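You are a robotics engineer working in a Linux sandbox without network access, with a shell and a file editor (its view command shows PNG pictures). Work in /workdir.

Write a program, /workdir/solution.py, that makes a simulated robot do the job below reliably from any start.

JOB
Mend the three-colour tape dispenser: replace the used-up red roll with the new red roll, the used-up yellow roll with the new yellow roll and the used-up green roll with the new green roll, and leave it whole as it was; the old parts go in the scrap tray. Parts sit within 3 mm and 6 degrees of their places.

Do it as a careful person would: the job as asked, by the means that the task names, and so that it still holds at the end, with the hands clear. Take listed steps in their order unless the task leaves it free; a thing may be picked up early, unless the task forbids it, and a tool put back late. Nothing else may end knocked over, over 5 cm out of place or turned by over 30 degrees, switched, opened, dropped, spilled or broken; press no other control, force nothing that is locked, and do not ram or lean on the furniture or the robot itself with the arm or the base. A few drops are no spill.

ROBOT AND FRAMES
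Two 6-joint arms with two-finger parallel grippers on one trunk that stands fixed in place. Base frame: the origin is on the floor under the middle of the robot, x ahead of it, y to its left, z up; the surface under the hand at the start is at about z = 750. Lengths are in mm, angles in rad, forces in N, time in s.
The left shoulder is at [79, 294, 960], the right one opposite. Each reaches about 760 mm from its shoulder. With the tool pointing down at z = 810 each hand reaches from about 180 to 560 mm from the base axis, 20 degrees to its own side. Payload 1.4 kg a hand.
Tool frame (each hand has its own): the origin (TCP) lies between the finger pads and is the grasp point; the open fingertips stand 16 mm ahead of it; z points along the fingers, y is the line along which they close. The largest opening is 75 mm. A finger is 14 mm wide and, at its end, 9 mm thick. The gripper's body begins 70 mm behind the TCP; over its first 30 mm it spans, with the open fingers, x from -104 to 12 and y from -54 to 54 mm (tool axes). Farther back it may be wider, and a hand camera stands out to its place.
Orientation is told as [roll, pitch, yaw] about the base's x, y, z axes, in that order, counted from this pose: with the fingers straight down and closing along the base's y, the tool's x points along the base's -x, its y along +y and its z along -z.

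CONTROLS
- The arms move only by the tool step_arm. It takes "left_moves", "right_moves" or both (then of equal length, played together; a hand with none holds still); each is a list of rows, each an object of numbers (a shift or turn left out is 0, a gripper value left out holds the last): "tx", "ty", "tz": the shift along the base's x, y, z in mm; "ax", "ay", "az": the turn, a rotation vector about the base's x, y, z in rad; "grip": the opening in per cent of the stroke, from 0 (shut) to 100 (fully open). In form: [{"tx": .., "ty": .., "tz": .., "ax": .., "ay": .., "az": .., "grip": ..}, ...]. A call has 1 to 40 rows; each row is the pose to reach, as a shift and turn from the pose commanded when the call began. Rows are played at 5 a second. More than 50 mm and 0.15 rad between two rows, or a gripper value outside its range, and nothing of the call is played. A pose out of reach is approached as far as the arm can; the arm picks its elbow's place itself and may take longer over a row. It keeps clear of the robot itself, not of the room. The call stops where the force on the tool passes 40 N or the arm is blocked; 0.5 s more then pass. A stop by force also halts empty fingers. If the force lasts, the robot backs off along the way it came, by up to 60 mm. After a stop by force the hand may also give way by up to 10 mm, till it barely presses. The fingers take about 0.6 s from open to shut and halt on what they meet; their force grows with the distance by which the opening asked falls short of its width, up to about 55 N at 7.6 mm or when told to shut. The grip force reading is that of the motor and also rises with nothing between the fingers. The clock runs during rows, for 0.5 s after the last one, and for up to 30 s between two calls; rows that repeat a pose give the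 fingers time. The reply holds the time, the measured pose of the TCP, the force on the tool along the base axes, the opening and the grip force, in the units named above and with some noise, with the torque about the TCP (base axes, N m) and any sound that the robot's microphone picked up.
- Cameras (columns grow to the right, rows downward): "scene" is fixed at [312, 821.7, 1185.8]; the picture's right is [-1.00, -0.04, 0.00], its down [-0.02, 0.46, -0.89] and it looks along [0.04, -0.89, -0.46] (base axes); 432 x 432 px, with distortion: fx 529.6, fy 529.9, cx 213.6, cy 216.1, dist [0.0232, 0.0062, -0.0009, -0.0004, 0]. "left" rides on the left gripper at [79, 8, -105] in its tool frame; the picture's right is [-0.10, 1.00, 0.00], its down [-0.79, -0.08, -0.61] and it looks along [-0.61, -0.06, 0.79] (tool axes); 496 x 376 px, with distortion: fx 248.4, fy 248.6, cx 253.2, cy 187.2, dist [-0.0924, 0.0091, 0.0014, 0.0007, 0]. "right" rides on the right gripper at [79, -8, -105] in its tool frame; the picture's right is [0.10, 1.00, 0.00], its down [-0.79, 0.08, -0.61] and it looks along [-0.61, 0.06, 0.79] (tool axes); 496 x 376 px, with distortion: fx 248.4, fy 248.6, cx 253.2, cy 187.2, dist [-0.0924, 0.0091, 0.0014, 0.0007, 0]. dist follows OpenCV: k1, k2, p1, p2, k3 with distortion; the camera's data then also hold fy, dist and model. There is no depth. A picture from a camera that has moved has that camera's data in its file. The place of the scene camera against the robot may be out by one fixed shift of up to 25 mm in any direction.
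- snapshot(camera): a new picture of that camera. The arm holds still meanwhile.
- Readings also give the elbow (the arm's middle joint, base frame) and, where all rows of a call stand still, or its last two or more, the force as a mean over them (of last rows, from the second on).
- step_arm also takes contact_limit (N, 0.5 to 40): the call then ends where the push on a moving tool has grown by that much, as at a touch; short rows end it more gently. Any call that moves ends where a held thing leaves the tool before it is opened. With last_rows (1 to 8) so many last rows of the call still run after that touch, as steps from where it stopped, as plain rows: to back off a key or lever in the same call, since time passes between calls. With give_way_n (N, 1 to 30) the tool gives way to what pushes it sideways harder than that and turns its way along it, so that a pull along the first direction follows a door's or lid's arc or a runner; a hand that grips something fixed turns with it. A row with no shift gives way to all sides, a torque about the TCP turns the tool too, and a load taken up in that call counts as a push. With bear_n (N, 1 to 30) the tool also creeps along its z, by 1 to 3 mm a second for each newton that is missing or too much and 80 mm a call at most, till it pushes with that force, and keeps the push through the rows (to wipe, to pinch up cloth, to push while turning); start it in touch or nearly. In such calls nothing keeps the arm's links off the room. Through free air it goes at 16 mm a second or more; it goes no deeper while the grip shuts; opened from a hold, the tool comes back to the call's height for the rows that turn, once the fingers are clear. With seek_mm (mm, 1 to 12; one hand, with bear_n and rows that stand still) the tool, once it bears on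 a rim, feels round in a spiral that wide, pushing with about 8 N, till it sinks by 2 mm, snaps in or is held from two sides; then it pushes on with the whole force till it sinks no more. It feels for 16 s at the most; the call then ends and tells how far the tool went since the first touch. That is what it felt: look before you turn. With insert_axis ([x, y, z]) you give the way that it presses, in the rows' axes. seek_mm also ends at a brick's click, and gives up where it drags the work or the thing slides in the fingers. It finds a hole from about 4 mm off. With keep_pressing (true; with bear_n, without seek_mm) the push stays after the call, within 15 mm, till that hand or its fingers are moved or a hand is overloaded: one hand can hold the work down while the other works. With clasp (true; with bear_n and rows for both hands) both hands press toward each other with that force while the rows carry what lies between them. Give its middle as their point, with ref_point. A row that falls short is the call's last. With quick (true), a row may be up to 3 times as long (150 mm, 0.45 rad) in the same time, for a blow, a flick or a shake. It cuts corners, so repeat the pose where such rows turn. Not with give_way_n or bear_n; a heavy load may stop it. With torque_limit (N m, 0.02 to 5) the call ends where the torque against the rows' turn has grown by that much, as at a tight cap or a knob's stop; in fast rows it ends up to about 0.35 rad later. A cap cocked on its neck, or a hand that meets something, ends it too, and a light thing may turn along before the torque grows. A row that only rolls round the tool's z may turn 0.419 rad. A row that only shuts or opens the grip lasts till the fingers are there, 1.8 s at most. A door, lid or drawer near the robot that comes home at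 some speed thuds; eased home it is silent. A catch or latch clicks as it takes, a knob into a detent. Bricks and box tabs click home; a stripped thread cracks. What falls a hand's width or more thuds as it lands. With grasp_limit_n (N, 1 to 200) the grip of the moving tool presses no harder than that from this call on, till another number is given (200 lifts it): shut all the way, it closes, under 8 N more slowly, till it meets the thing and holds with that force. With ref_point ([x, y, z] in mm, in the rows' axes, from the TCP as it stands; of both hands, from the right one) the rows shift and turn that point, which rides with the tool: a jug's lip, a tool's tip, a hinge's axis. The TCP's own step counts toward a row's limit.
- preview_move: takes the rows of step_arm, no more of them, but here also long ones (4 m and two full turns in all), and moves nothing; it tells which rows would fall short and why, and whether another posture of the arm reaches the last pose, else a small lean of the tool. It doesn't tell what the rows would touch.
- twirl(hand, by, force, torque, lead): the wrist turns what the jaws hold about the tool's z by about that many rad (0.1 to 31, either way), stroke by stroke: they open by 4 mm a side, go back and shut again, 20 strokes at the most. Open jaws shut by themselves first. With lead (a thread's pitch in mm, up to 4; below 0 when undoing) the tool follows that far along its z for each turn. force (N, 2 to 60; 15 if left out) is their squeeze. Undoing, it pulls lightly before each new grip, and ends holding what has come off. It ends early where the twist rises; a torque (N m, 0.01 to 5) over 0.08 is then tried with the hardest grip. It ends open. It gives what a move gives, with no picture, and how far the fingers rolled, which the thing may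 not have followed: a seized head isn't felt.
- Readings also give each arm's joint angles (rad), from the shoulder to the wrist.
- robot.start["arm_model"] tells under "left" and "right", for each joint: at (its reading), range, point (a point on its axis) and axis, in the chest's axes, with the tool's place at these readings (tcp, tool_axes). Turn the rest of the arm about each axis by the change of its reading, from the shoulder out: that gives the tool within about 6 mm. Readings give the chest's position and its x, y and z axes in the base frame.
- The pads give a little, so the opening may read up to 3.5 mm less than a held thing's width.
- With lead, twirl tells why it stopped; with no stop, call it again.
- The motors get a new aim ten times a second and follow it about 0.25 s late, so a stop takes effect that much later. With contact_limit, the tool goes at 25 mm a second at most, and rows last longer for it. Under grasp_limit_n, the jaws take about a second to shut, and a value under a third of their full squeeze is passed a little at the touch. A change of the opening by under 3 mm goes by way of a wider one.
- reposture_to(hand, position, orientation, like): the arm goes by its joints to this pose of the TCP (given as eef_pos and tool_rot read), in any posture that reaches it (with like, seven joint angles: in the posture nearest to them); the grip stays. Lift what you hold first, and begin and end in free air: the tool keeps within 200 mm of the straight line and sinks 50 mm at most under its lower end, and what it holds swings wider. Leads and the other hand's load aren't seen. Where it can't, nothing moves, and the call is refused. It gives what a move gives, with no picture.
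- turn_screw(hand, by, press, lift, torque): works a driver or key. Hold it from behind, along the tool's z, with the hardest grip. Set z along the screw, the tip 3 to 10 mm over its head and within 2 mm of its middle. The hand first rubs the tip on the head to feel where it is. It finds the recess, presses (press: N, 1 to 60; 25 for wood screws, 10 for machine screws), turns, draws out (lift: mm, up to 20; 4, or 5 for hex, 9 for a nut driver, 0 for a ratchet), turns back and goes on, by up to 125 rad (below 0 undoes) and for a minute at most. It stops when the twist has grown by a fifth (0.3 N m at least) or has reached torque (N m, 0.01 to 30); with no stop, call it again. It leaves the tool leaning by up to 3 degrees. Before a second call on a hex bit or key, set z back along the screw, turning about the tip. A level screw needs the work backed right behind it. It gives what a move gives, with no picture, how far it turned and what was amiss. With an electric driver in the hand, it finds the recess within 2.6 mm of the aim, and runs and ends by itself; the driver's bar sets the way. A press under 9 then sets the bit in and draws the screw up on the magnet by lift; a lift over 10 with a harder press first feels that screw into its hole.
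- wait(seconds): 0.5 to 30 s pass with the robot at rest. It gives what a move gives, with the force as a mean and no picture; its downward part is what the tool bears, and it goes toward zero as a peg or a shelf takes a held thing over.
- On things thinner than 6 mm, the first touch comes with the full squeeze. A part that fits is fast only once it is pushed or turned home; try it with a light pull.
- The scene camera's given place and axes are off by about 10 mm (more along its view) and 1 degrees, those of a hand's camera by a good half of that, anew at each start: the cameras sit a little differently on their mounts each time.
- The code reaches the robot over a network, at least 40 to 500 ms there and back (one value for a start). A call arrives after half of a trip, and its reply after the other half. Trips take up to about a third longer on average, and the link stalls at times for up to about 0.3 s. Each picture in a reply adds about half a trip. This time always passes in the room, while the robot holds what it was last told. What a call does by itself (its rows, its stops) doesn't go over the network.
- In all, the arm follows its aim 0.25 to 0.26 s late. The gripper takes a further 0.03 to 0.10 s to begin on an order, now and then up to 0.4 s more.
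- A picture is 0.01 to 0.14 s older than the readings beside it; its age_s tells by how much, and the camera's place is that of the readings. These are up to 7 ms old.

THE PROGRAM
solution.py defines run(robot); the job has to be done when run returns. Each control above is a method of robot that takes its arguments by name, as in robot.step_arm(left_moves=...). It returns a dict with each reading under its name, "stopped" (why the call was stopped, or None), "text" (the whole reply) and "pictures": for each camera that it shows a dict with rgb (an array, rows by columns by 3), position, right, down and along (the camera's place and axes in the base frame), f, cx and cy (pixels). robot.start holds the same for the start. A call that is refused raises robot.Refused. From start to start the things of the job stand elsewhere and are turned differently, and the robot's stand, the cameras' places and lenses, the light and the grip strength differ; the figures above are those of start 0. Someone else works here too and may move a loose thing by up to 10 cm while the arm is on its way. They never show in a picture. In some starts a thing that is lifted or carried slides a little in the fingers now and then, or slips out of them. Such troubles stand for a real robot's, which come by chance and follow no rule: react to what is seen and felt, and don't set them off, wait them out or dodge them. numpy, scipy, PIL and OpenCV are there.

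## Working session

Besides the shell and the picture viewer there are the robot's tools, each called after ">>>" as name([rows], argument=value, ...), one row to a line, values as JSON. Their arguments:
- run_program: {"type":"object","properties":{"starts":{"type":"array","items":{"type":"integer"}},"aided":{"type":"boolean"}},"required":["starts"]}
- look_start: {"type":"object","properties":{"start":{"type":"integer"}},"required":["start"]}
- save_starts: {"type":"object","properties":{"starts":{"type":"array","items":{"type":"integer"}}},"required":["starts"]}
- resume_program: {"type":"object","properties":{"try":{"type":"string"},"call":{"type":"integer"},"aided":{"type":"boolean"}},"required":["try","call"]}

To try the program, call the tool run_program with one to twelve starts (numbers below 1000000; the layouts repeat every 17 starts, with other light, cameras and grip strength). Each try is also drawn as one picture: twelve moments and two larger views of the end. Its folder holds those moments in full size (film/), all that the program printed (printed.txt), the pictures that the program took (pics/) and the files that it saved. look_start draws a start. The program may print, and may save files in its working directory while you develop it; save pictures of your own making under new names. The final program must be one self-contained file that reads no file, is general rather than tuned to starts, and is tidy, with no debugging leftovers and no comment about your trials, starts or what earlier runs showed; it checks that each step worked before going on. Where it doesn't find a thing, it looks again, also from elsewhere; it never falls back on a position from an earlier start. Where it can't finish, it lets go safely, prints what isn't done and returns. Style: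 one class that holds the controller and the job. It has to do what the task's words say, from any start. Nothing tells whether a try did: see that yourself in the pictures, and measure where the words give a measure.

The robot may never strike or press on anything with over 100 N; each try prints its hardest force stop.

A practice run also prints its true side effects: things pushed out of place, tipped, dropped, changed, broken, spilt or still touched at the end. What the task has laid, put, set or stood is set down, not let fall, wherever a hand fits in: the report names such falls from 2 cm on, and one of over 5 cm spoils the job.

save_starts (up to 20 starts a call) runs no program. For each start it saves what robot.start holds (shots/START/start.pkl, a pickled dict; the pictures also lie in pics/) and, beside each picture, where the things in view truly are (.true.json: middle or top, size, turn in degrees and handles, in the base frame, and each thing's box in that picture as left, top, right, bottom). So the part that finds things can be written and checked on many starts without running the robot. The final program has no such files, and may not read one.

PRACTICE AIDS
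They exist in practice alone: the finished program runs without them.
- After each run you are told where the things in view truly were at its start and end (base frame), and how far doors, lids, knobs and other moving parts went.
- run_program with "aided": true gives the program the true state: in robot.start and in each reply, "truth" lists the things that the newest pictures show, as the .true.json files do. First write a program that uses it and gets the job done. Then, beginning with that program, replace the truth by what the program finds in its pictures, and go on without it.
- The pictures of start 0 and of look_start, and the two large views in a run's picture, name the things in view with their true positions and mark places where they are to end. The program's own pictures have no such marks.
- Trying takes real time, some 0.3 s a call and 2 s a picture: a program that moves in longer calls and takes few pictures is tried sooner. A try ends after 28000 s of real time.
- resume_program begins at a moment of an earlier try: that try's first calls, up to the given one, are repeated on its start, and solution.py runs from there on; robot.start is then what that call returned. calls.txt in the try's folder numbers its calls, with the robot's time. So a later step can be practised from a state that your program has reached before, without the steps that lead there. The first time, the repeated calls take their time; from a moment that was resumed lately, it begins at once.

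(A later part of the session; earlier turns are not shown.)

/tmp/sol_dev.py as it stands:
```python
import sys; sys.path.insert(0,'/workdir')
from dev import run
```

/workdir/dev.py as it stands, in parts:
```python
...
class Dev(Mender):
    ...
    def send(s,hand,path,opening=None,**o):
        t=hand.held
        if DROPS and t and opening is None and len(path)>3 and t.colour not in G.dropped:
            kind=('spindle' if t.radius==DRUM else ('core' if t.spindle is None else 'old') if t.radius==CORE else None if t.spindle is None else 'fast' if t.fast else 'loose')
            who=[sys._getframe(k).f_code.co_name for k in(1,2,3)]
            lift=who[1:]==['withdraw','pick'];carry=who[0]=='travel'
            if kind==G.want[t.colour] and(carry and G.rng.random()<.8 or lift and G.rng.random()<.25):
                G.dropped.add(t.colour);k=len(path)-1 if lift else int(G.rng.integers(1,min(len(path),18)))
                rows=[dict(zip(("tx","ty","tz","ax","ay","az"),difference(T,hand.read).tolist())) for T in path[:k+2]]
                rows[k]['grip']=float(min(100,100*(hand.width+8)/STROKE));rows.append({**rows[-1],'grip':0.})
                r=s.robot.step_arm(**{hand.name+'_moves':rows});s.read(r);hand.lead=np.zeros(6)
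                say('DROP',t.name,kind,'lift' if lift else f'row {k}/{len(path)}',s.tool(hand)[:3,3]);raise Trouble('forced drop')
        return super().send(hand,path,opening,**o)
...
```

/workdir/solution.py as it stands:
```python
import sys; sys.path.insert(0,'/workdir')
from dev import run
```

>>> run_program(starts=[150,151,152,153,154,159,160,163,164,167,168,180], aided=true)

```text
start 150: the program ran to its end; ended at 854 s after 445 calls; force stops 0; side effects: none; picture: runs/034_start150/film.png
truly, at the start (base frame, mm): three-colour tape dispenser middle [462.0, -36.0, 778.0], turned -58.0 degrees; ribbed spindle middle [453.0, 22.0, 795.0], turned -62.0 degrees; ribbed spindle middle [482.0, -24.0, 795.0], turned -62.0 degrees; ribbed spindle middle [510.0, -70.0, 795.0], turned -62.0 degrees; red roll middle [418.0, -298.0, 763.0], turned -85.0 degrees; yellow roll middle [486.0, -375.0, 759.0], turned 50.0 degrees; green roll middle [505.0, -274.0, 763.0], turned 25.0 degrees; used-up red roll middle [453.0, 22.0, 795.0], turned 123.0 degrees; used-up yellow roll middle [482.0, -24.0, 795.0], turned 123.0 degrees; used-up green roll middle [510.0, -70.0, 795.0], turned 123.0 degrees; scrap top [411.0, 190.0, 754.0], turned -98.0 degrees; scrap tray middle [411.0, 190.0, 762.0], turned -98.0 degrees; supply tray middle [418.0, -297.0, 756.0], turned -85.0 degrees; clear tape roll middle [651.0, -222.0, 756.0], turned -90.0 degrees; empty tape core middle [672.0, -67.0, 787.0], turned 100.0 degrees; tape spindle middle [672.0, -63.0, 787.0], turned 90.0 degrees
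truly, at the end (base frame, mm): three-colour tape dispenser middle [462.0, -36.0, 778.0], turned -58.0 degrees; ribbed spindle middle [453.0, 22.0, 795.0], turned -147.0 degrees; ribbed spindle middle [481.0, -24.0, 795.0], turned -147.0 degrees; ribbed spindle middle [510.0, -70.0, 795.0], turned 31.0 degrees; red roll middle [453.0, 22.0, 795.0], turned -147.0 degrees; yellow roll middle [481.0, -24.0, 795.0], turned 33.0 degrees; green roll middle [510.0, -70.0, 795.0], turned -149.0 degrees; used-up red roll middle [460.0, 179.0, 771.0], turned 82.0 degrees; used-up yellow roll middle [361.0, 204.0, 771.0], turned -98.0 degrees; used-up green roll middle [410.0, 163.0, 771.0], turned 127.0 degrees; scrap top [411.0, 190.0, 754.0], turned -98.0 degrees; supply tray middle [428.0, -298.0, 756.0], turned -85.0 degrees; scrap tray middle [411.0, 190.0, 762.0], turned -98.0 degrees; clear tape roll middle [651.0, -222.0, 756.0], turned -90.0 degrees
truly, parts that move: front right aerial turns from 0 (shut) to -75 (open) degrees: -16.2 at the start, -16.2 to -16.2 on the way, -16.2 at the end; right aerial turns from 0 (shut) to -75 (open) degrees: -5.1 at the start, -5.1 to -5.1 on the way, -5.1 at the end; tape end slides from 0 (shut) to 90 (open) mm: 0 at the start, 0 to 0 on the way, 0 at the end; stapler arm turns from 0 (shut) to 9 (open) degrees: -0 at the start, -0 to -0 on the way, -0 at the end
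the right hand does not get hold of the new green roll
The dispenser is mended.

start 151: the program ran to its end; ended at 900 s after 441 calls; force stops 0; side effects: none; picture: runs/034_start151/film.png
truly, at the start (base frame, mm): three-colour tape dispenser middle [338.0, -117.0, 778.0], turned -108.0 degrees; ribbed spindle middle [377.0, -73.0, 795.0], turned -113.0 degrees; ribbed spindle middle [360.0, -124.0, 795.0], turned -113.0 degrees; ribbed spindle middle [343.0, -176.0, 795.0], turned -113.0 degrees; red roll middle [450.0, -461.0, 759.0], turned -106.0 degrees; yellow roll middle [380.0, -316.0, 763.0], turned -169.0 degrees; green roll middle [504.0, -245.0, 759.0], turned 160.0 degrees; used-up red roll middle [377.0, -73.0, 795.0], turned 72.0 degrees; used-up yellow roll middle [360.0, -124.0, 795.0], turned 72.0 degrees; used-up green roll middle [343.0, -176.0, 795.0], turned 72.0 degrees; scrap top [413.0, 132.0, 754.0], turned -58.0 degrees; supply tray middle [395.0, -340.0, 756.0], turned -90.0 degrees; scrap tray middle [413.0, 132.0, 762.0], turned -58.0 degrees; clear tape roll middle [601.0, -272.0, 756.0], turned -90.0 degrees; empty tape core middle [622.0, -116.0, 787.0], turned 100.0 degrees; tape spindle middle [622.0, -113.0, 787.0], turned 90.0 degrees
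truly, at the end (base frame, mm): three-colour tape dispenser middle [338.0, -117.0, 778.0], turned -108.0 degrees; ribbed spindle middle [361.0, -124.0, 795.0], turned 162.0 degrees; ribbed spindle middle [344.0, -175.0, 795.0], turned 162.0 degrees; red roll middle [378.0, -73.0, 795.0], turned 162.0 degrees; yellow roll middle [361.0, -124.0, 795.0], turned 162.0 degrees; green roll middle [344.0, -175.0, 795.0], turned -18.0 degrees; used-up red roll middle [424.0, 170.0, 771.0], turned -103.0 degrees; used-up yellow roll middle [408.0, 103.0, 771.0], turned -102.0 degrees; used-up green roll middle [355.0, 127.0, 771.0], turned -103.0 degrees; scrap top [413.0, 132.0, 754.0], turned -58.0 degrees; supply tray middle [395.0, -340.0, 756.0], turned -90.0 degrees; scrap tray middle [413.0, 132.0, 762.0], turned -58.0 degrees; tape end middle [577.0, -271.0, 756.0], slid to 0.0 (shut 0.0, open 90.0); clear tape roll middle [601.0, -272.0, 756.0], turned -90.0 degrees; front right aerial middle [670.0, 253.0, 820.0], turned to -16.2 degrees (shut 0.0, open -75.0); network plug middle [676.0, 329.0, 779.0], turned -99.0 degrees
truly, parts that move: front right aerial turns from 0 (shut) to -75 (open) degrees: -16.2 at the start, -16.2 to -16.2 on the way, -16.2 at the end; right aerial turns from 0 (shut) to -75 (open) degrees: -5.1 at the start, -5.1 to -5.1 on the way, -5.1 at the end; tape end slides from 0 (shut) to 90 (open) mm: 0 at the start, 0 to 0 on the way, 0 at the end
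the left hand closed to 55.2 mm at the new yellow roll
The dispenser is mended.

start 152: the program ran to its end; ended at 757 s after 408 calls; force stops 0; side effects: none; picture: runs/034_start152/film.png
truly, at the start (base frame, mm): three-colour tape dispenser middle [325.0, 48.0, 778.0], turned -105.0 degrees; ribbed spindle middle [361.0, 94.0, 795.0], turned -109.0 degrees; ribbed spindle middle [348.0, 42.0, 795.0], turned -109.0 degrees; ribbed spindle middle [334.0, -11.0, 795.0], turned -109.0 degrees; red roll middle [485.0, -93.0, 759.0], turned -120.0 degrees; yellow roll middle [363.0, -362.0, 759.0], turned -138.0 degrees; green roll middle [315.0, -126.0, 759.0], turned -80.0 degrees; used-up red roll middle [361.0, 94.0, 795.0], turned 76.0 degrees; used-up yellow roll middle [348.0, 42.0, 795.0], turned 76.0 degrees; used-up green roll middle [334.0, -11.0, 795.0], turned 76.0 degrees; scrap top [300.0, 262.0, 754.0], turned -86.0 degrees; scrap tray middle [300.0, 262.0, 762.0], turned -86.0 degrees; supply tray middle [345.0, -240.0, 756.0], turned -90.0 degrees; tape spindle middle [572.0, -13.0, 787.0], turned 90.0 degrees; empty tape core middle [572.0, -17.0, 787.0], turned 100.0 degrees; tape dispenser middle [562.0, -13.0, 776.0], turned -90.0 degrees
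truly, at the end (base frame, mm): three-colour tape dispenser middle [325.0, 47.0, 778.0], turned -105.0 degrees; ribbed spindle middle [362.0, 94.0, 795.0], turned -15.0 degrees; ribbed spindle middle [348.0, 42.0, 795.0], turned 165.0 degrees; ribbed spindle middle [334.0, -10.0, 795.0], turned 165.0 degrees; red roll middle [362.0, 94.0, 795.0], turned -15.0 degrees; yellow roll middle [348.0, 42.0, 795.0], turned 165.0 degrees; green roll middle [334.0, -10.0, 795.0], turned 165.0 degrees; used-up red roll middle [355.0, 272.0, 771.0], turned -86.0 degrees; used-up yellow roll middle [274.0, 234.0, 771.0], turned 4.0 degrees; used-up green roll middle [267.0, 285.0, 771.0], turned 4.0 degrees; scrap top [300.0, 262.0, 754.0], turned -86.0 degrees; scrap tray middle [300.0, 262.0, 762.0], turned -86.0 degrees; supply tray middle [345.0, -240.0, 756.0], turned -90.0 degrees; stapler arm middle [281.0, -751.0, 791.0], turned to -0.0 degrees (shut 0.0, open 9.0); tape end middle [527.0, -171.0, 756.0], slid to 0.0 (shut 0.0, open 90.0); clear tape roll middle [551.0, -172.0, 756.0], turned -90.0 degrees
truly, parts that move: front right aerial turns from 0 (shut) to -75 (open) degrees: -16.2 at the start, -16.2 to -16.2 on the way, -16.2 at the end; stapler arm turns from 0 (shut) to 9 (open) degrees: -0 at the start, -0 to -0 on the way, -0 at the end; tape end slides from 0 (shut) to 90 (open) mm: 0 at the start, 0 to 0 on the way, 0 at the end; right aerial turns from 0 (shut) to -75 (open) degrees: -5.1 at the start, -5.1 to -5.1 on the way, -5.1 at the end; router power button slides from 0 (shut) to 2 (open) mm: -0 at the start, -0 to -0 on the way, -0 at the end
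The dispenser is mended.

start 153: the program ran to its end; ended at 693 s after 409 calls; force stops 0; side effects: none; picture: runs/034_start153/film.png
truly, at the start (base frame, mm): three-colour tape dispenser middle [370.0, 90.0, 778.0], turned -143.0 degrees; ribbed spindle middle [427.0, 104.0, 795.0], turned -147.0 degrees; ribbed spindle middle [384.0, 72.0, 795.0], turned -147.0 degrees; ribbed spindle middle [341.0, 39.0, 795.0], turned -147.0 degrees; red roll middle [572.0, -43.0, 759.0], turned -55.0 degrees; yellow roll middle [265.0, -298.0, 759.0], turned 68.0 degrees; green roll middle [370.0, -93.0, 759.0], turned 177.0 degrees; used-up red roll middle [427.0, 104.0, 795.0], turned 38.0 degrees; used-up yellow roll middle [384.0, 72.0, 795.0], turned 38.0 degrees; used-up green roll middle [341.0, 39.0, 795.0], turned 38.0 degrees; scrap top [471.0, 338.0, 754.0], turned -86.0 degrees; scrap tray middle [471.0, 338.0, 762.0], turned -86.0 degrees; supply tray middle [471.0, -228.0, 756.0], turned -95.0 degrees; clear tape roll middle [601.0, -122.0, 756.0], turned -90.0 degrees; empty tape core middle [622.0, 33.0, 787.0], turned 100.0 degrees; tape spindle middle [622.0, 37.0, 787.0], turned 90.0 degrees
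truly, at the end (base frame, mm): three-colour tape dispenser middle [370.0, 90.0, 778.0], turned -143.0 degrees; ribbed spindle middle [428.0, 105.0, 795.0], turned 127.0 degrees; ribbed spindle middle [384.0, 73.0, 795.0], turned 127.0 degrees; ribbed spindle middle [341.0, 40.0, 795.0], turned 127.0 degrees; red roll middle [428.0, 105.0, 795.0], turned -53.0 degrees; yellow roll middle [384.0, 73.0, 795.0], turned 127.0 degrees; green roll middle [341.0, 40.0, 795.0], turned -53.0 degrees; used-up red roll middle [522.0, 338.0, 771.0], turned 94.0 degrees; used-up yellow roll middle [422.0, 331.0, 771.0], turned 94.0 degrees; used-up green roll middle [472.0, 333.0, 771.0], turned 94.0 degrees; scrap top [471.0, 338.0, 754.0], turned -86.0 degrees; scrap tray middle [471.0, 338.0, 762.0], turned -86.0 degrees; supply tray middle [471.0, -228.0, 756.0], turned -95.0 degrees; stapler arm middle [331.0, -701.0, 791.0], turned to -0.0 degrees (shut 0.0, open 9.0); stapler middle [330.0, -700.0, 766.0], turned -20.0 degrees; front right aerial middle [670.0, 403.0, 820.0], turned to -16.2 degrees (shut 0.0, open -75.0)
truly, parts that move: front right aerial turns from 0 (shut) to -75 (open) degrees: -16.2 at the start, -16.2 to -16.2 on the way, -16.2 at the end; stapler arm turns from 0 (shut) to 9 (open) degrees: -0 at the start, -0 to -0 on the way, -0 at the end; tape end slides from 0 (shut) to 90 (open) mm: 0 at the start, 0 to 0 on the way, 0 at the end; right aerial turns from 0 (shut) to -75 (open) degrees: -5.1 at the start, -5.1 to -5.1 on the way, -5.1 at the end; router power button slides from 0 (shut) to 2 (open) mm: -0 at the start, -0 to -0 on the way, -0 at the end
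The dispenser is mended.

start 154: the program ran to its end; ended at 743 s after 420 calls; force stops 0; side effects: none; picture: runs/034_start154/film.png
truly, at the start (base frame, mm): three-colour tape dispenser middle [326.0, -95.0, 778.0], turned -81.0 degrees; ribbed spindle middle [341.0, -38.0, 795.0], turned -86.0 degrees; ribbed spindle middle [349.0, -92.0, 795.0], turned -86.0 degrees; ribbed spindle middle [357.0, -145.0, 795.0], turned -86.0 degrees; red roll middle [493.0, -200.0, 759.0], turned 99.0 degrees; yellow roll middle [347.0, -333.0, 763.0], turned -116.0 degrees; green roll middle [370.0, -428.0, 759.0], turned -16.0 degrees; used-up red roll middle [341.0, -38.0, 795.0], turned 99.0 degrees; used-up yellow roll middle [349.0, -92.0, 795.0], turned 99.0 degrees; used-up green roll middle [357.0, -145.0, 795.0], turned 99.0 degrees; scrap top [422.0, 154.0, 754.0], turned -120.0 degrees; supply tray middle [349.0, -346.0, 756.0], turned -90.0 degrees; scrap tray middle [422.0, 154.0, 762.0], turned -120.0 degrees; clear tape roll middle [551.0, -272.0, 756.0], turned -90.0 degrees; tape spindle middle [572.0, -113.0, 787.0], turned 90.0 degrees; empty tape core middle [572.0, -117.0, 787.0], turned 100.0 degrees
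truly, at the end (base frame, mm): three-colour tape dispenser middle [327.0, -95.0, 778.0], turned -81.0 degrees; ribbed spindle middle [341.0, -38.0, 795.0], turned -171.0 degrees; ribbed spindle middle [349.0, -91.0, 795.0], turned -171.0 degrees; ribbed spindle middle [358.0, -144.0, 795.0], turned -171.0 degrees; red roll middle [341.0, -38.0, 795.0], turned -171.0 degrees; yellow roll middle [349.0, -91.0, 795.0], turned -171.0 degrees; green roll middle [358.0, -144.0, 795.0], turned -171.0 degrees; used-up red roll middle [464.0, 125.0, 771.0], turned 60.0 degrees; used-up yellow roll middle [380.0, 184.0, 771.0], turned -120.0 degrees; used-up green roll middle [427.0, 158.0, 771.0], turned -120.0 degrees; scrap top [422.0, 154.0, 754.0], turned -120.0 degrees; supply tray middle [348.0, -345.0, 756.0], turned -90.0 degrees; scrap tray middle [422.0, 154.0, 762.0], turned -120.0 degrees; tape end middle [527.0, -271.0, 756.0], slid to 0.0 (shut 0.0, open 90.0); clear tape roll middle [551.0, -272.0, 756.0], turned -90.0 degrees; empty tape core middle [572.0, -117.0, 787.0], turned 100.0 degrees
truly, parts that move: front right aerial turns from 0 (shut) to -75 (open) degrees: -16.2 at the start, -16.2 to -16.2 on the way, -16.2 at the end; front left aerial turns from 0 (shut) to 75 (open) degrees: 63.7 at the start, 63.7 to 63.7 on the way, 63.7 at the end; tape end slides from 0 (shut) to 90 (open) mm: 0 at the start, 0 to 0 on the way, 0 at the end; right aerial turns from 0 (shut) to -75 (open) degrees: -5.1 at the start, -5.1 to -5.1 on the way, -5.1 at the end; pairing button slides from 0 (shut) to 2 (open) mm: -0 at the start, -0 to -0 on the way, -0 at the end; router power button slides from 0 (shut) to 2 (open) mm: -0 at the start, -0 to -0 on the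 way, -0 at the end
The dispenser is mended.

start 159: the program ran to its end; ended at 768 s after 451 calls; force stops 0; side effects: none; picture: runs/034_start159/film.png
truly, at the start (base frame, mm): three-colour tape dispenser middle [322.0, -61.0, 778.0], turned -74.0 degrees; ribbed spindle middle [329.0, -2.0, 795.0], turned -78.0 degrees; ribbed spindle middle [344.0, -54.0, 795.0], turned -78.0 degrees; ribbed spindle middle [359.0, -106.0, 795.0], turned -78.0 degrees; red roll middle [186.0, -455.0, 759.0], turned 172.0 degrees; yellow roll middle [328.0, -231.0, 759.0], turned -40.0 degrees; green roll middle [429.0, -230.0, 759.0], turned 2.0 degrees; used-up red roll middle [329.0, -2.0, 795.0], turned 107.0 degrees; used-up yellow roll middle [344.0, -54.0, 795.0], turned 107.0 degrees; used-up green roll middle [359.0, -106.0, 795.0], turned 107.0 degrees; scrap top [355.0, 173.0, 754.0], turned -81.0 degrees; scrap tray middle [355.0, 173.0, 762.0], turned -81.0 degrees; supply tray middle [295.0, -340.0, 756.0], turned -90.0 degrees; clear tape roll middle [501.0, -272.0, 756.0], turned -90.0 degrees; empty tape core middle [522.0, -117.0, 787.0], turned 100.0 degrees; tape spindle middle [522.0, -113.0, 787.0], turned 90.0 degrees
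truly, at the end (base frame, mm): three-colour tape dispenser middle [322.0, -61.0, 778.0], turned -74.0 degrees; ribbed spindle middle [329.0, -2.0, 795.0], turned -164.0 degrees; ribbed spindle middle [344.0, -54.0, 795.0], turned -163.0 degrees; ribbed spindle middle [359.0, -106.0, 795.0], turned -163.0 degrees; red roll middle [329.0, -2.0, 795.0], turned -164.0 degrees; yellow roll middle [344.0, -54.0, 795.0], turned -163.0 degrees; green roll middle [359.0, -106.0, 795.0], turned -163.0 degrees; used-up red roll middle [403.0, 180.0, 771.0], turned 100.0 degrees; used-up yellow roll middle [331.0, 140.0, 771.0], turned 55.0 degrees; used-up green roll middle [333.0, 196.0, 771.0], turned -125.0 degrees; supply tray middle [295.0, -340.0, 756.0], turned -90.0 degrees; scrap tray middle [355.0, 173.0, 762.0], turned -81.0 degrees; clear tape roll middle [501.0, -272.0, 756.0], turned -90.0 degrees; front right aerial middle [570.0, 253.0, 820.0], turned to -16.2 degrees (shut 0.0, open -75.0); network plug middle [576.0, 329.0, 779.0], turned -99.0 degrees; sticky note middle [640.0, 365.0, 814.0], turned -88.0 degrees
truly, parts that move: front right aerial turns from 0 (shut) to -75 (open) degrees: -16.2 at the start, -16.2 to -16.2 on the way, -16.2 at the end; tape end slides from 0 (shut) to 90 (open) mm: 0 at the start, 0 to 0 on the way, 0 at the end; right aerial turns from 0 (shut) to -75 (open) degrees: -5.1 at the start, -5.1 to -5.1 on the way, -5.1 at the end; router power button slides from 0 (shut) to 2 (open) mm: -0 at the start, -0 to -0 on the way, -0 at the end; cable flap turns from 0 (shut) to 100 (open) degrees: 27 at the start, 27 to 27 on the way, 27 at the end; pairing button slides from 0 (shut) to 2 (open) mm: -0 at the start, -0 to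 -0 on the way, -0 at the end
The dispenser is mended.

start 160: the program ran to its end; ended at 784 s after 423 calls; force stops 0; side effects: none; picture: runs/034_start160/film.png
truly, at the start (base frame, mm): three-colour tape dispenser middle [435.0, 107.0, 778.0], turned -131.0 degrees; ribbed spindle middle [488.0, 133.0, 795.0], turned -135.0 degrees; ribbed spindle middle [453.0, 92.0, 795.0], turned -135.0 degrees; ribbed spindle middle [417.0, 51.0, 795.0], turned -135.0 degrees; red roll middle [486.0, -102.0, 763.0], turned -160.0 degrees; yellow roll middle [393.0, -76.0, 763.0], turned 178.0 degrees; green roll middle [313.0, -188.0, 759.0], turned 158.0 degrees; used-up red roll middle [488.0, 133.0, 795.0], turned 50.0 degrees; used-up yellow roll middle [453.0, 92.0, 795.0], turned 50.0 degrees; used-up green roll middle [417.0, 51.0, 795.0], turned 50.0 degrees; scrap top [497.0, 326.0, 754.0], turned -79.0 degrees; supply tray middle [445.0, -90.0, 756.0], turned -90.0 degrees; scrap tray middle [497.0, 326.0, 762.0], turned -79.0 degrees; tape spindle middle [672.0, 137.0, 787.0], turned 90.0 degrees; empty tape core middle [672.0, 133.0, 787.0], turned 100.0 degrees; tape dispenser middle [662.0, 137.0, 776.0], turned -90.0 degrees
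truly, at the end (base frame, mm): three-colour tape dispenser middle [435.0, 107.0, 778.0], turned -131.0 degrees; ribbed spindle middle [488.0, 132.0, 795.0], turned 139.0 degrees; ribbed spindle middle [452.0, 91.0, 795.0], turned 139.0 degrees; ribbed spindle middle [418.0, 52.0, 795.0], turned -41.0 degrees; red roll middle [488.0, 132.0, 795.0], turned 139.0 degrees; yellow roll middle [452.0, 91.0, 795.0], turned -41.0 degrees; green roll middle [418.0, 52.0, 795.0], turned 140.0 degrees; used-up red roll middle [548.0, 341.0, 771.0], turned -79.0 degrees; used-up yellow roll middle [446.0, 323.0, 771.0], turned -79.0 degrees; used-up green roll middle [498.0, 324.0, 771.0], turned 100.0 degrees; scrap top [497.0, 326.0, 754.0], turned -79.0 degrees; stapler arm middle [381.0, -601.0, 791.0], turned to -0.0 degrees (shut 0.0, open 9.0); scrap tray middle [497.0, 326.0, 762.0], turned -79.0 degrees; stapler middle [380.0, -600.0, 766.0], turned -20.0 degrees; highlighter middle [540.0, -600.0, 759.0], turned -10.0 degrees; supply tray middle [445.0, -90.0, 756.0], turned -90.0 degrees
truly, parts that move: stapler arm turns from 0 (shut) to 9 (open) degrees: -0 at the start, -0 to -0 on the way, -0 at the end; tape end slides from 0 (shut) to 90 (open) mm: 0 at the start, 0 to 0 on the way, 0 at the end; front right aerial turns from 0 (shut) to -75 (open) degrees: -16.2 at the start, -16.2 to -16.2 on the way, -16.2 at the end
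The dispenser is mended.

start 163: the program ran to its end; ended at 775 s after 447 calls; force stops 0; side effects: none; picture: runs/034_start163/film.png
truly, at the start (base frame, mm): three-colour tape dispenser middle [360.0, -169.0, 778.0], turned -98.0 degrees; ribbed spindle middle [390.0, -119.0, 795.0], turned -103.0 degrees; ribbed spindle middle [382.0, -173.0, 795.0], turned -103.0 degrees; ribbed spindle middle [375.0, -226.0, 795.0], turned -103.0 degrees; red roll middle [222.0, -45.0, 759.0], turned -178.0 degrees; yellow roll middle [189.0, -434.0, 759.0], turned 168.0 degrees; green roll middle [439.0, -454.0, 759.0], turned 72.0 degrees; used-up red roll middle [390.0, -119.0, 795.0], turned 82.0 degrees; used-up yellow roll middle [382.0, -173.0, 795.0], turned 82.0 degrees; used-up green roll middle [375.0, -226.0, 795.0], turned 82.0 degrees; scrap top [245.0, 114.0, 754.0], turned -112.0 degrees; scrap tray middle [245.0, 114.0, 762.0], turned -112.0 degrees; supply tray middle [295.0, -340.0, 756.0], turned -90.0 degrees; tape spindle middle [522.0, -113.0, 787.0], turned 90.0 degrees; empty tape core middle [522.0, -116.0, 787.0], turned 100.0 degrees; tape dispenser middle [512.0, -113.0, 776.0], turned -90.0 degrees
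truly, at the end (base frame, mm): three-colour tape dispenser middle [360.0, -169.0, 778.0], turned -98.0 degrees; ribbed spindle middle [390.0, -120.0, 795.0], turned -8.0 degrees; ribbed spindle middle [382.0, -173.0, 795.0], turned -8.0 degrees; ribbed spindle middle [375.0, -226.0, 795.0], turned -8.0 degrees; red roll middle [390.0, -120.0, 795.0], turned 172.0 degrees; yellow roll middle [382.0, -173.0, 795.0], turned -8.0 degrees; green roll middle [375.0, -226.0, 795.0], turned 172.0 degrees; used-up red roll middle [281.0, 142.0, 771.0], turned -23.0 degrees; used-up yellow roll middle [232.0, 149.0, 771.0], turned -163.0 degrees; used-up green roll middle [239.0, 90.0, 771.0], turned -113.0 degrees; scrap top [248.0, 114.0, 754.0], turned -113.0 degrees; supply tray middle [296.0, -337.0, 756.0], turned -91.0 degrees; clear tape roll middle [501.0, -272.0, 756.0], turned -90.0 degrees; scrap tray middle [248.0, 114.0, 762.0], turned -113.0 degrees; empty tape core middle [522.0, -116.0, 787.0], turned 100.0 degrees; tape spindle middle [522.0, -113.0, 787.0], turned 90.0 degrees
truly, parts that move: front right aerial turns from 0 (shut) to -75 (open) degrees: -16.2 at the start, -16.2 to -16.2 on the way, -16.2 at the end; tape end slides from 0 (shut) to 90 (open) mm: 0 at the start, 0 to 0 on the way, 0 at the end; router power button slides from 0 (shut) to 2 (open) mm: -0 at the start, -0 to -0 on the way, -0 at the end; right aerial turns from 0 (shut) to -75 (open) degrees: -5.1 at the start, -5.1 to -5.1 on the way, -5.1 at the end; pairing button slides from 0 (shut) to 2 (open) mm: -0 at the start, -0 to -0 on the way, -0 at the end; front left aerial turns from 0 (shut) to 75 (open) degrees: 63.7 at the start, 63.7 to 63.7 on the way, 63.7 at the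 end; stapler arm turns from 0 (shut) to 9 (open) degrees: -0 at the start, -0 to -0 on the way, -0 at the end
the scrap tray was not where it had been
The dispenser is mended.

start 164: the program ran to its end; ended at 832 s after 433 calls; force stops 0; side effects: none; picture: runs/034_start164/film.png
truly, at the start (base frame, mm): three-colour tape dispenser middle [475.0, 83.0, 778.0], turned -84.0 degrees; ribbed spindle middle [492.0, 139.0, 795.0], turned -89.0 degrees; ribbed spindle middle [498.0, 85.0, 795.0], turned -89.0 degrees; ribbed spindle middle [503.0, 32.0, 795.0], turned -89.0 degrees; red roll middle [403.0, -249.0, 763.0], turned -120.0 degrees; yellow roll middle [625.0, -92.0, 759.0], turned -85.0 degrees; green roll middle [409.0, -80.0, 759.0], turned -165.0 degrees; used-up red roll middle [492.0, 139.0, 795.0], turned 96.0 degrees; used-up yellow roll middle [498.0, 85.0, 795.0], turned 96.0 degrees; used-up green roll middle [503.0, 32.0, 795.0], turned 96.0 degrees; scrap top [444.0, 344.0, 754.0], turned -53.0 degrees; scrap tray middle [444.0, 344.0, 762.0], turned -53.0 degrees; supply tray middle [477.0, -232.0, 756.0], turned -93.0 degrees; clear tape roll middle [701.0, -122.0, 756.0], turned -90.0 degrees
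truly, at the end (base frame, mm): three-colour tape dispenser middle [475.0, 83.0, 778.0], turned -84.0 degrees; ribbed spindle middle [492.0, 140.0, 795.0], turned -174.0 degrees; ribbed spindle middle [497.0, 86.0, 795.0], turned -174.0 degrees; ribbed spindle middle [503.0, 32.0, 795.0], turned -174.0 degrees; red roll middle [492.0, 140.0, 795.0], turned 6.0 degrees; yellow roll middle [497.0, 86.0, 795.0], turned 6.0 degrees; green roll middle [503.0, 32.0, 795.0], turned 6.0 degrees; used-up red roll middle [435.0, 332.0, 771.0], turned -97.0 degrees; used-up yellow roll middle [490.0, 373.0, 771.0], turned 127.0 degrees; used-up green roll middle [410.0, 313.0, 771.0], turned 128.0 degrees; scrap top [445.0, 344.0, 754.0], turned -53.0 degrees; scrap tray middle [445.0, 344.0, 762.0], turned -53.0 degrees; supply tray middle [477.0, -232.0, 756.0], turned -93.0 degrees; stapler arm middle [431.0, -700.0, 791.0], turned to -0.0 degrees (shut 0.0, open 9.0); stapler middle [430.0, -700.0, 766.0], turned -20.0 degrees
truly, parts that move: stapler arm turns from 0 (shut) to 9 (open) degrees: -0 at the start, -0 to -0 on the way, -0 at the end; front right aerial turns from 0 (shut) to -75 (open) degrees: -16.2 at the start, -16.2 to -16.2 on the way, -16.2 at the end; tape end slides from 0 (shut) to 90 (open) mm: 0 at the start, 0 to 0 on the way, 0 at the end; pairing button slides from 0 (shut) to 2 (open) mm: -0 at the start, -0 to -0 on the way, -0 at the end
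The dispenser is mended.

start 167: the program ran to its end; ended at 782 s after 422 calls; force stops 0; side effects: none; picture: runs/034_start167/film.png
truly, at the start (base frame, mm): three-colour tape dispenser middle [462.0, -36.0, 778.0], turned -58.0 degrees; ribbed spindle middle [453.0, 22.0, 795.0], turned -62.0 degrees; ribbed spindle middle [482.0, -24.0, 795.0], turned -62.0 degrees; ribbed spindle middle [510.0, -70.0, 795.0], turned -62.0 degrees; red roll middle [418.0, -298.0, 763.0], turned -85.0 degrees; yellow roll middle [486.0, -375.0, 759.0], turned 50.0 degrees; green roll middle [505.0, -274.0, 763.0], turned 25.0 degrees; used-up red roll middle [453.0, 22.0, 795.0], turned 123.0 degrees; used-up yellow roll middle [482.0, -24.0, 795.0], turned 123.0 degrees; used-up green roll middle [510.0, -70.0, 795.0], turned 123.0 degrees; scrap top [411.0, 190.0, 754.0], turned -98.0 degrees; scrap tray middle [411.0, 190.0, 762.0], turned -98.0 degrees; supply tray middle [418.0, -297.0, 756.0], turned -85.0 degrees; clear tape roll middle [651.0, -222.0, 756.0], turned -90.0 degrees; empty tape core middle [672.0, -67.0, 787.0], turned 100.0 degrees; tape spindle middle [672.0, -63.0, 787.0], turned 90.0 degrees
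truly, at the end (base frame, mm): three-colour tape dispenser middle [462.0, -36.0, 778.0], turned -58.0 degrees; ribbed spindle middle [452.0, 22.0, 795.0], turned -147.0 degrees; ribbed spindle middle [481.0, -24.0, 795.0], turned -147.0 degrees; ribbed spindle middle [510.0, -70.0, 795.0], turned 31.0 degrees; red roll middle [452.0, 22.0, 795.0], turned -147.0 degrees; yellow roll middle [481.0, -24.0, 795.0], turned 33.0 degrees; green roll middle [510.0, -70.0, 795.0], turned -149.0 degrees; used-up red roll middle [462.0, 189.0, 771.0], turned -98.0 degrees; used-up yellow roll middle [394.0, 187.0, 771.0], turned 72.0 degrees; used-up green roll middle [433.0, 161.0, 771.0], turned 126.0 degrees; scrap top [411.0, 189.0, 754.0], turned -98.0 degrees; supply tray middle [422.0, -300.0, 756.0], turned -86.0 degrees; scrap tray middle [411.0, 189.0, 762.0], turned -98.0 degrees; clear tape roll middle [651.0, -222.0, 756.0], turned -90.0 degrees
truly, parts that move: tape end slides from 0 (shut) to 90 (open) mm: 0 at the start, 0 to 0 on the way, 0 at the end; front right aerial turns from 0 (shut) to -75 (open) degrees: -16.2 at the start, -16.2 to -16.2 on the way, -16.2 at the end
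The dispenser is mended.

start 168: the program ran to its end; ended at 784 s after 418 calls; force stops 0; side effects: none; picture: runs/034_start168/film.png
truly, at the start (base frame, mm): three-colour tape dispenser middle [338.0, -117.0, 778.0], turned -108.0 degrees; ribbed spindle middle [377.0, -73.0, 795.0], turned -113.0 degrees; ribbed spindle middle [360.0, -124.0, 795.0], turned -113.0 degrees; ribbed spindle middle [343.0, -176.0, 795.0], turned -113.0 degrees; red roll middle [450.0, -461.0, 759.0], turned -106.0 degrees; yellow roll middle [380.0, -316.0, 763.0], turned -169.0 degrees; green roll middle [504.0, -245.0, 759.0], turned 160.0 degrees; used-up red roll middle [377.0, -73.0, 795.0], turned 72.0 degrees; used-up yellow roll middle [360.0, -124.0, 795.0], turned 72.0 degrees; used-up green roll middle [343.0, -176.0, 795.0], turned 72.0 degrees; scrap top [413.0, 132.0, 754.0], turned -58.0 degrees; supply tray middle [395.0, -340.0, 756.0], turned -90.0 degrees; scrap tray middle [413.0, 132.0, 762.0], turned -58.0 degrees; clear tape roll middle [601.0, -272.0, 756.0], turned -90.0 degrees; tape spindle middle [622.0, -113.0, 787.0], turned 90.0 degrees; empty tape core middle [622.0, -117.0, 787.0], turned 100.0 degrees
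truly, at the end (base frame, mm): three-colour tape dispenser middle [338.0, -117.0, 778.0], turned -108.0 degrees; ribbed spindle middle [360.0, -125.0, 795.0], turned 162.0 degrees; ribbed spindle middle [344.0, -176.0, 795.0], turned 162.0 degrees; red roll middle [378.0, -73.0, 795.0], turned 162.0 degrees; yellow roll middle [360.0, -125.0, 795.0], turned 162.0 degrees; green roll middle [344.0, -176.0, 795.0], turned 162.0 degrees; used-up red roll middle [435.0, 149.0, 771.0], turned -103.0 degrees; used-up yellow roll middle [366.0, 108.0, 771.0], turned -58.0 degrees; used-up green roll middle [403.0, 98.0, 771.0], turned -102.0 degrees; supply tray middle [395.0, -340.0, 756.0], turned -90.0 degrees; scrap tray middle [413.0, 132.0, 762.0], turned -58.0 degrees; tape end middle [577.0, -271.0, 756.0], slid to 0.0 (shut 0.0, open 90.0); clear tape roll middle [601.0, -272.0, 756.0], turned -90.0 degrees
truly, parts that move: front right aerial turns from 0 (shut) to -75 (open) degrees: -16.2 at the start, -16.2 to -16.2 on the way, -16.2 at the end; tape end slides from 0 (shut) to 90 (open) mm: 0 at the start, 0 to 0 on the way, 0 at the end; right aerial turns from 0 (shut) to -75 (open) degrees: -5.1 at the start, -5.1 to -5.1 on the way, -5.1 at the end
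The dispenser is mended.

start 180: the program ran to its end; ended at 795 s after 445 calls; force stops 0; side effects: none; picture: runs/034_start180/film.png
truly, at the start (base frame, mm): three-colour tape dispenser middle [360.0, -169.0, 778.0], turned -98.0 degrees; ribbed spindle middle [390.0, -119.0, 795.0], turned -103.0 degrees; ribbed spindle middle [382.0, -173.0, 795.0], turned -103.0 degrees; ribbed spindle middle [374.0, -226.0, 795.0], turned -103.0 degrees; red roll middle [222.0, -45.0, 759.0], turned -178.0 degrees; yellow roll middle [189.0, -434.0, 759.0], turned 168.0 degrees; green roll middle [439.0, -454.0, 759.0], turned 72.0 degrees; used-up red roll middle [390.0, -119.0, 795.0], turned 82.0 degrees; used-up yellow roll middle [382.0, -173.0, 795.0], turned 82.0 degrees; used-up green roll middle [374.0, -226.0, 795.0], turned 82.0 degrees; scrap top [245.0, 114.0, 754.0], turned -112.0 degrees; supply tray middle [295.0, -340.0, 756.0], turned -90.0 degrees; scrap tray middle [245.0, 114.0, 762.0], turned -112.0 degrees; clear tape roll middle [501.0, -272.0, 756.0], turned -90.0 degrees; tape spindle middle [522.0, -113.0, 787.0], turned 90.0 degrees; empty tape core middle [522.0, -117.0, 787.0], turned 100.0 degrees
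truly, at the end (base frame, mm): three-colour tape dispenser middle [359.0, -169.0, 778.0], turned -98.0 degrees; ribbed spindle middle [390.0, -120.0, 795.0], turned 172.0 degrees; ribbed spindle middle [382.0, -173.0, 795.0], turned -8.0 degrees; ribbed spindle middle [374.0, -227.0, 795.0], turned -8.0 degrees; red roll middle [390.0, -120.0, 795.0], turned 172.0 degrees; yellow roll middle [382.0, -173.0, 795.0], turned 172.0 degrees; green roll middle [374.0, -227.0, 795.0], turned 172.0 degrees; used-up red roll middle [285.0, 139.0, 771.0], turned -23.0 degrees; used-up yellow roll middle [265.0, 82.0, 771.0], turned 157.0 degrees; used-up green roll middle [222.0, 130.0, 771.0], turned -159.0 degrees; supply tray middle [293.0, -340.0, 756.0], turned -90.0 degrees; clear tape roll middle [501.0, -272.0, 756.0], turned -90.0 degrees; front right aerial middle [570.0, 253.0, 820.0], turned to -16.2 degrees (shut 0.0, open -75.0); scrap tray middle [251.0, 118.0, 762.0], turned -112.0 degrees; empty tape core middle [522.0, -117.0, 787.0], turned 100.0 degrees; tape spindle middle [522.0, -113.0, 787.0], turned 90.0 degrees
truly, parts that move: front right aerial turns from 0 (shut) to -75 (open) degrees: -16.2 at the start, -16.2 to -16.2 on the way, -16.2 at the end; tape end slides from 0 (shut) to 90 (open) mm: 0 at the start, 0 to 0 on the way, 0 at the end; right aerial turns from 0 (shut) to -75 (open) degrees: -5.1 at the start, -5.1 to -5.1 on the way, -5.1 at the end; router power button slides from 0 (shut) to 2 (open) mm: -0 at the start, -0 to -0 on the way, -0 at the end; stapler arm turns from 0 (shut) to 9 (open) degrees: -0 at the start, -0 to -0 on the way, -0 at the end; pairing button slides from 0 (shut) to 2 (open) mm: -0 at the start, -0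 to -0 on the way, -0 at the end
The dispenser is mended.
```

```bash
cd /workdir && cp old/solution_033.py solution.py && head -3 solution.py | cut -c1-90 && for s in 163 180; do ./H 34:$s "scrap tray" 1; done; ./H 34:150 "supply tray" 1; ./H 34:167 "supply tray" 1; ./S2 34:150 6; ./S2 34:151 8;  ./S2 34:163 8
```

```text
"""Change the three rolls of a three-colour tape dispenser with two arms.

For each colour, one hand (the keeper) lifts the used-up roll out of its bay and the other
0..2 [245, 114, 762] -112.0 0 | 236..237 [248, 115, 762] -113.0 0 | 
0..2 [245, 114, 762] -112.0 0 | 365..366 [246, 115, 762] -113.0 0 | 366..367 [251, 118, 762] -112.0 0 | 
0..1 [418, -297, 756] -85.0 0 | 34..35 [417, -298, 756] -85.0 0 | 296..297 [419, -298, 756] -85.0 0 | 297..298 [421, -297, 756] -85.0 0 | 304..305 [425, -294, 756] -85.0 0 | 319..320 [428, -298, 756] -85.0 0 | 
0..1 [418, -297, 756] -85.0 0 | 30..31 [417, -298, 756] -85.0 0 | 297..298 [418, -297, 756] -85.0 0 | 300..301 [422, -300, 756] -86.0 0 | 
#### runs/034_start150
[37] == set_aside right
[160] spot v160 new yellow roll FOUND [ 404.4 -400.6 758.3] ax[ 1 1 100] sp None 0.85/145 paint 0.99
[172] == set_aside right
[291] keeper right
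[300] RECOVER the right hand does not get hold of the new green roll
[323] == set_aside right
#### runs/034_start151
[35] == set_aside right
[247] RECOVER the left hand closed to 55.2 mm at the new yellow roll
[314] == set_aside right
[365] spot v365 used-up green roll FOUND [368.5 130.7 765.4] ax[-99 16 0] sp None 0.62/96 paint 0.90
[441] keeper right
[441] DONE
#### runs/034_start163
[21] keeper right
[33] == set_aside left
[166] keeper right
[180] == set_aside right
[226] RECOVER the scrap tray was not where it had been
[312] keeper right
[321] == set_aside right
[447] keeper right
```

```bash
cd /workdir && ./G 34:180 358 372 130 | grep -v "==" ; ./C 34:180 363 369 | cut -c1-130; ./G 34:150 291 304 130 | grep -v "=="; ./G 34:151 232 262 150 | grep -E "held|meeting|measure|shut"
```

```text
[359] held used-up green roll 0.64/78 [-3. 0.1 9.8] ax[-92 1 39] was [-2.5 0.5 9.4] ax[-92 0 39] w 32.9 sp None
[362] held used-up green roll 0.84/100 [-2.4 0.2 9.3] ax[-91 0 41] was [-3. 0.1 9.8] ax[-92 0 39] w 32.9 sp None
[362] measure v362 0.94/50 [246. 118.3 748.5] ax[-92 39 0] off [ 0.1 4.1 -3. ] 0.2deg
[362] measure v362 0.79/126 [276.3 133.8 770.7] ax[40 92 3] off [ 1.4 0.4 -2. ] 2.6deg
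[362] measure v362 0.73/69 [259.5 82.8 763.6] ax[36 93 -2] off [-1.4 1.1 -8.3] 2.2deg
[366] approach right to 1 err [-0.1 -0.6 1.6] q3 1.29
[369] measure v369 0.86/134 [224.7 128.9 773.9] ax[-35 94 0] off [2.6 0.4 3.6] 1.6deg
363 t658 r4 [  2.7   4.5 -35.2] gNone | L [297.1 399.2 990.8] F[ 1  0 -1] w28.6 R [224.9 125.5 803.9] F[3 5 0] w32.9 
364 t659 r2 [ -2.   -0.5 -11.3] gNone | L [297.1 399.2 990.8] F[ 0 -1  0] w28.6 R [222.6 126.3 792.7] F[0 0 0] w32.9 
365 t660 r2 [ 0.3 -1.3 -8.2] gNone | L [297.1 399.2 990.9] F[ 0  0 -1] w28.6 R [222.1 122.8 783.5] F[-2 -4  0] w32.9 
366 t662 r2 [ 0.8  2.2 -4. ] gNone | L [297.1 399.3 990.9] F[0 0 0] w28.6 R [222.9 124.4 781.1] F[1 1 0] w32.9 
367 t663 r1 [0. 0. 0.] g63 | L [297.  399.3 990.9] F[ 0  0 -1] w28.6 R [222.2 125.4 781.9] F[-2 -2  1] w46.9 
368 t664 r6 [-0.2 -0.1 50.1] gNone | L [297.  399.3 990.9] F[0 0 0] w28.6 R [221.4 122.1 823.3] F[ 1  0 -1] w47.1 
369 snapshot []
[291] keeper right
[293] measure v293 0.94/185 [ 488.2 -274.8 760.6] ax[ 0 0 100] off [-0.8 3.4 1.8] 0.3deg
[297] approach right to 0 err [2.7 0.6 6.1] q3 1.87
[300] settle right 3 calls err [4.6 1.3 3.3] 1.1deg False
[300] RECOVER the right hand does not get hold of the new green roll
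[233] shut right for 54.0 w 52.4 True other moved 
[235] held new yellow roll 0.79/105 [-1.3 0. 8. ] ax[-23 0 -97] was [-1.1 0. 10.9] ax[-26 0 -97] w 52.4 sp 0
[235] meeting ('[330. 30. 905.] ax[-35 -35 87]', 'room 3.0 body 6.0 grip', '[-1.9 0. 11.2] ax[ 95 0 -33]', 'q', array([0.9, 0.2, 2.1, 0.2, 1.8, 0.9]),
[237] held new yellow roll 0.71/92 [-1.5 0.1 8.6] ax[-25 -2 -97] was [-1.3 0. 8. ] ax[-23 0 -97] w 52.4 sp 0
[239] measure v239 0.95/37 [331.6 28.1 902.2] ax[-34 -34 88] off [-2.5 -0.6 -5.3] 0.3deg
[242] measure v242 0.00/0 [331.6 29.4 904.2] ax[-34 -34 88] off [0. 0. 0.] 0.0deg
[247] shut left for 54.0 w 55.2 False other moved [0. 0.1 0.2]
[251] meeting ('[400. 30. 905.] ax[-35 -35 87]', 'room 4.5 body 7.0 grip', '[-2.9 0. 11.3] ax[ 96 0 -28]', 'q', array([0.8, 0.3, 1.9, 0.2, 1.7, 0.8]),
[254] held new yellow roll 0.73/101 [-1.2 0.1 8.4] ax[-24 -2 -97] was [-1.5 0.1 8.6] ax[-25 0 -97] w 52.7 sp 0
[256] measure v256 0.87/41 [393.8 31.6 901.1] ax[-37 -35 86] off [-3.3 0.1 -5.8] 0.2deg
[259] measure v259 0.00/0 [394.2 31.5 903.3] ax[-37 -35 86] off [ 0.6 -1.4 0.5] 0.0deg
```

```bash
cd /workdir && ls runs/034_start180/dbg | awk -F_ '$1>=355 && $1<=372' | grep jpg | tr '\n' ' '; ls runs/034_start150/dbg | awk -F_ '$1>=291 && $1<=320' | grep jpg | tr '\n' ' '
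```

```text
359_r.jpg 362_r.jpg 369_r.jpg 293_r.jpg 308_r.jpg 310_r.jpg 312_r.jpg 
```

```bash
cd /workdir && ./V 34 full 180:362 369 150:293
```

```text
(no output)
```

View /workdir/v/m.jpg

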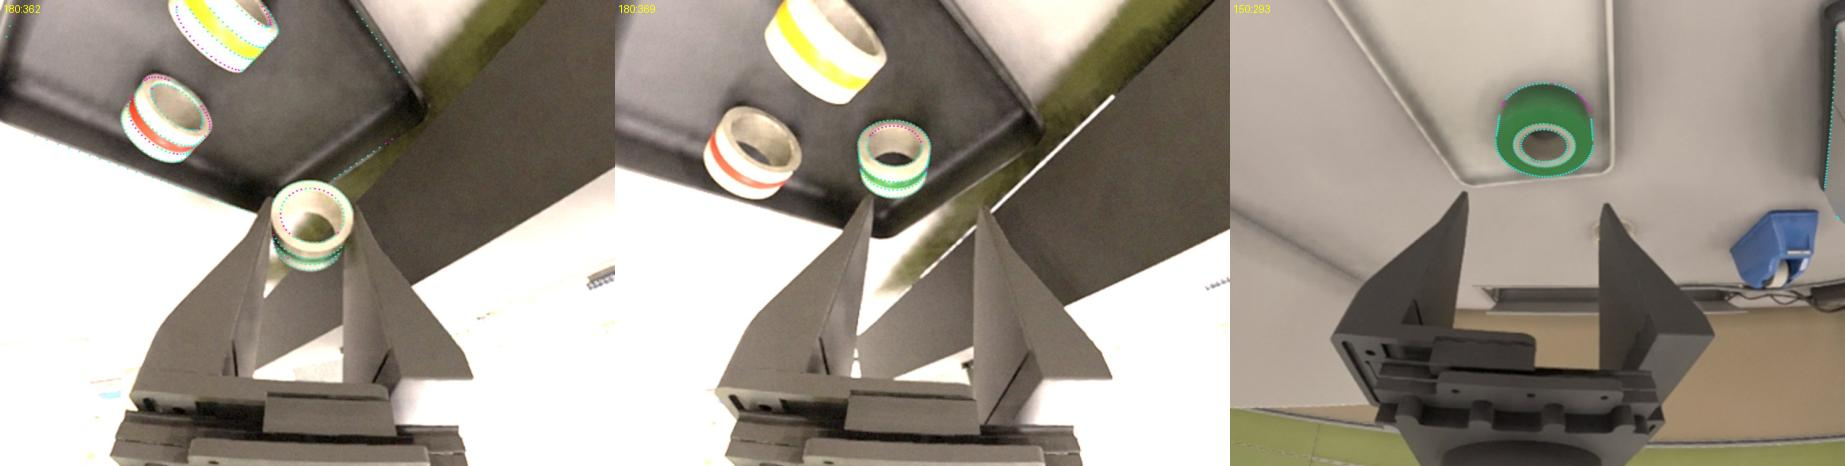

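```bash
cd /workdir && cat drops.off; sed -i "s/carry=who\[0\]=='travel'/carry=who[0]=='follow'/" dev.py; grep -c "who\[0\]=='follow'" dev.py; grep -h "left the tool" runs/0{26,27,28,29,30,31,34}_*/log.txt 2>/dev/null | grep -c '!!'; for d in runs/0{29,30,31,34}_*; do awk -v d=$d '/==/{s=$0} /held .* w /{h=$4" "$5" "$6} /!!.*left the tool/{sub(/.*== /,"",s); r=$0; sub(/.*stopped in row/,"row",r); sub(/:.*/,"",r); print substr(d,6),"|",s,"|",r}' $d/log.txt; done
```

```text
DROPS=dict(loose=6,fast=2.5,old=.6,spindle=.7,core=.2);SALT=1;BUDGET=900;MAXREC=14
1
10
030_start116 | pick right new yellow roll | row 6 (right hand)
030_start120 | pick right new yellow roll | row 6 (right hand)
031_start129 | find_tray | row 8 (left hand)
031_start134 | pick right new red roll | row 5 (right hand)
031_start135 | meet right | row 14 (right hand)
```

```bash
cd /workdir && echo "DROPS=dict(loose=6,fast=2.5,old=1,spindle=1,core=.5);SALT=2;BUDGET=1100;MAXREC=16" > drops.py && rm drops.off && cp /tmp/sol_dev.py solution.py && python3 -c "import dev; print(dev.DROPS)"
```

```text
{'loose': 6, 'fast': 2.5, 'old': 1, 'spindle': 1, 'core': 0.5}
```

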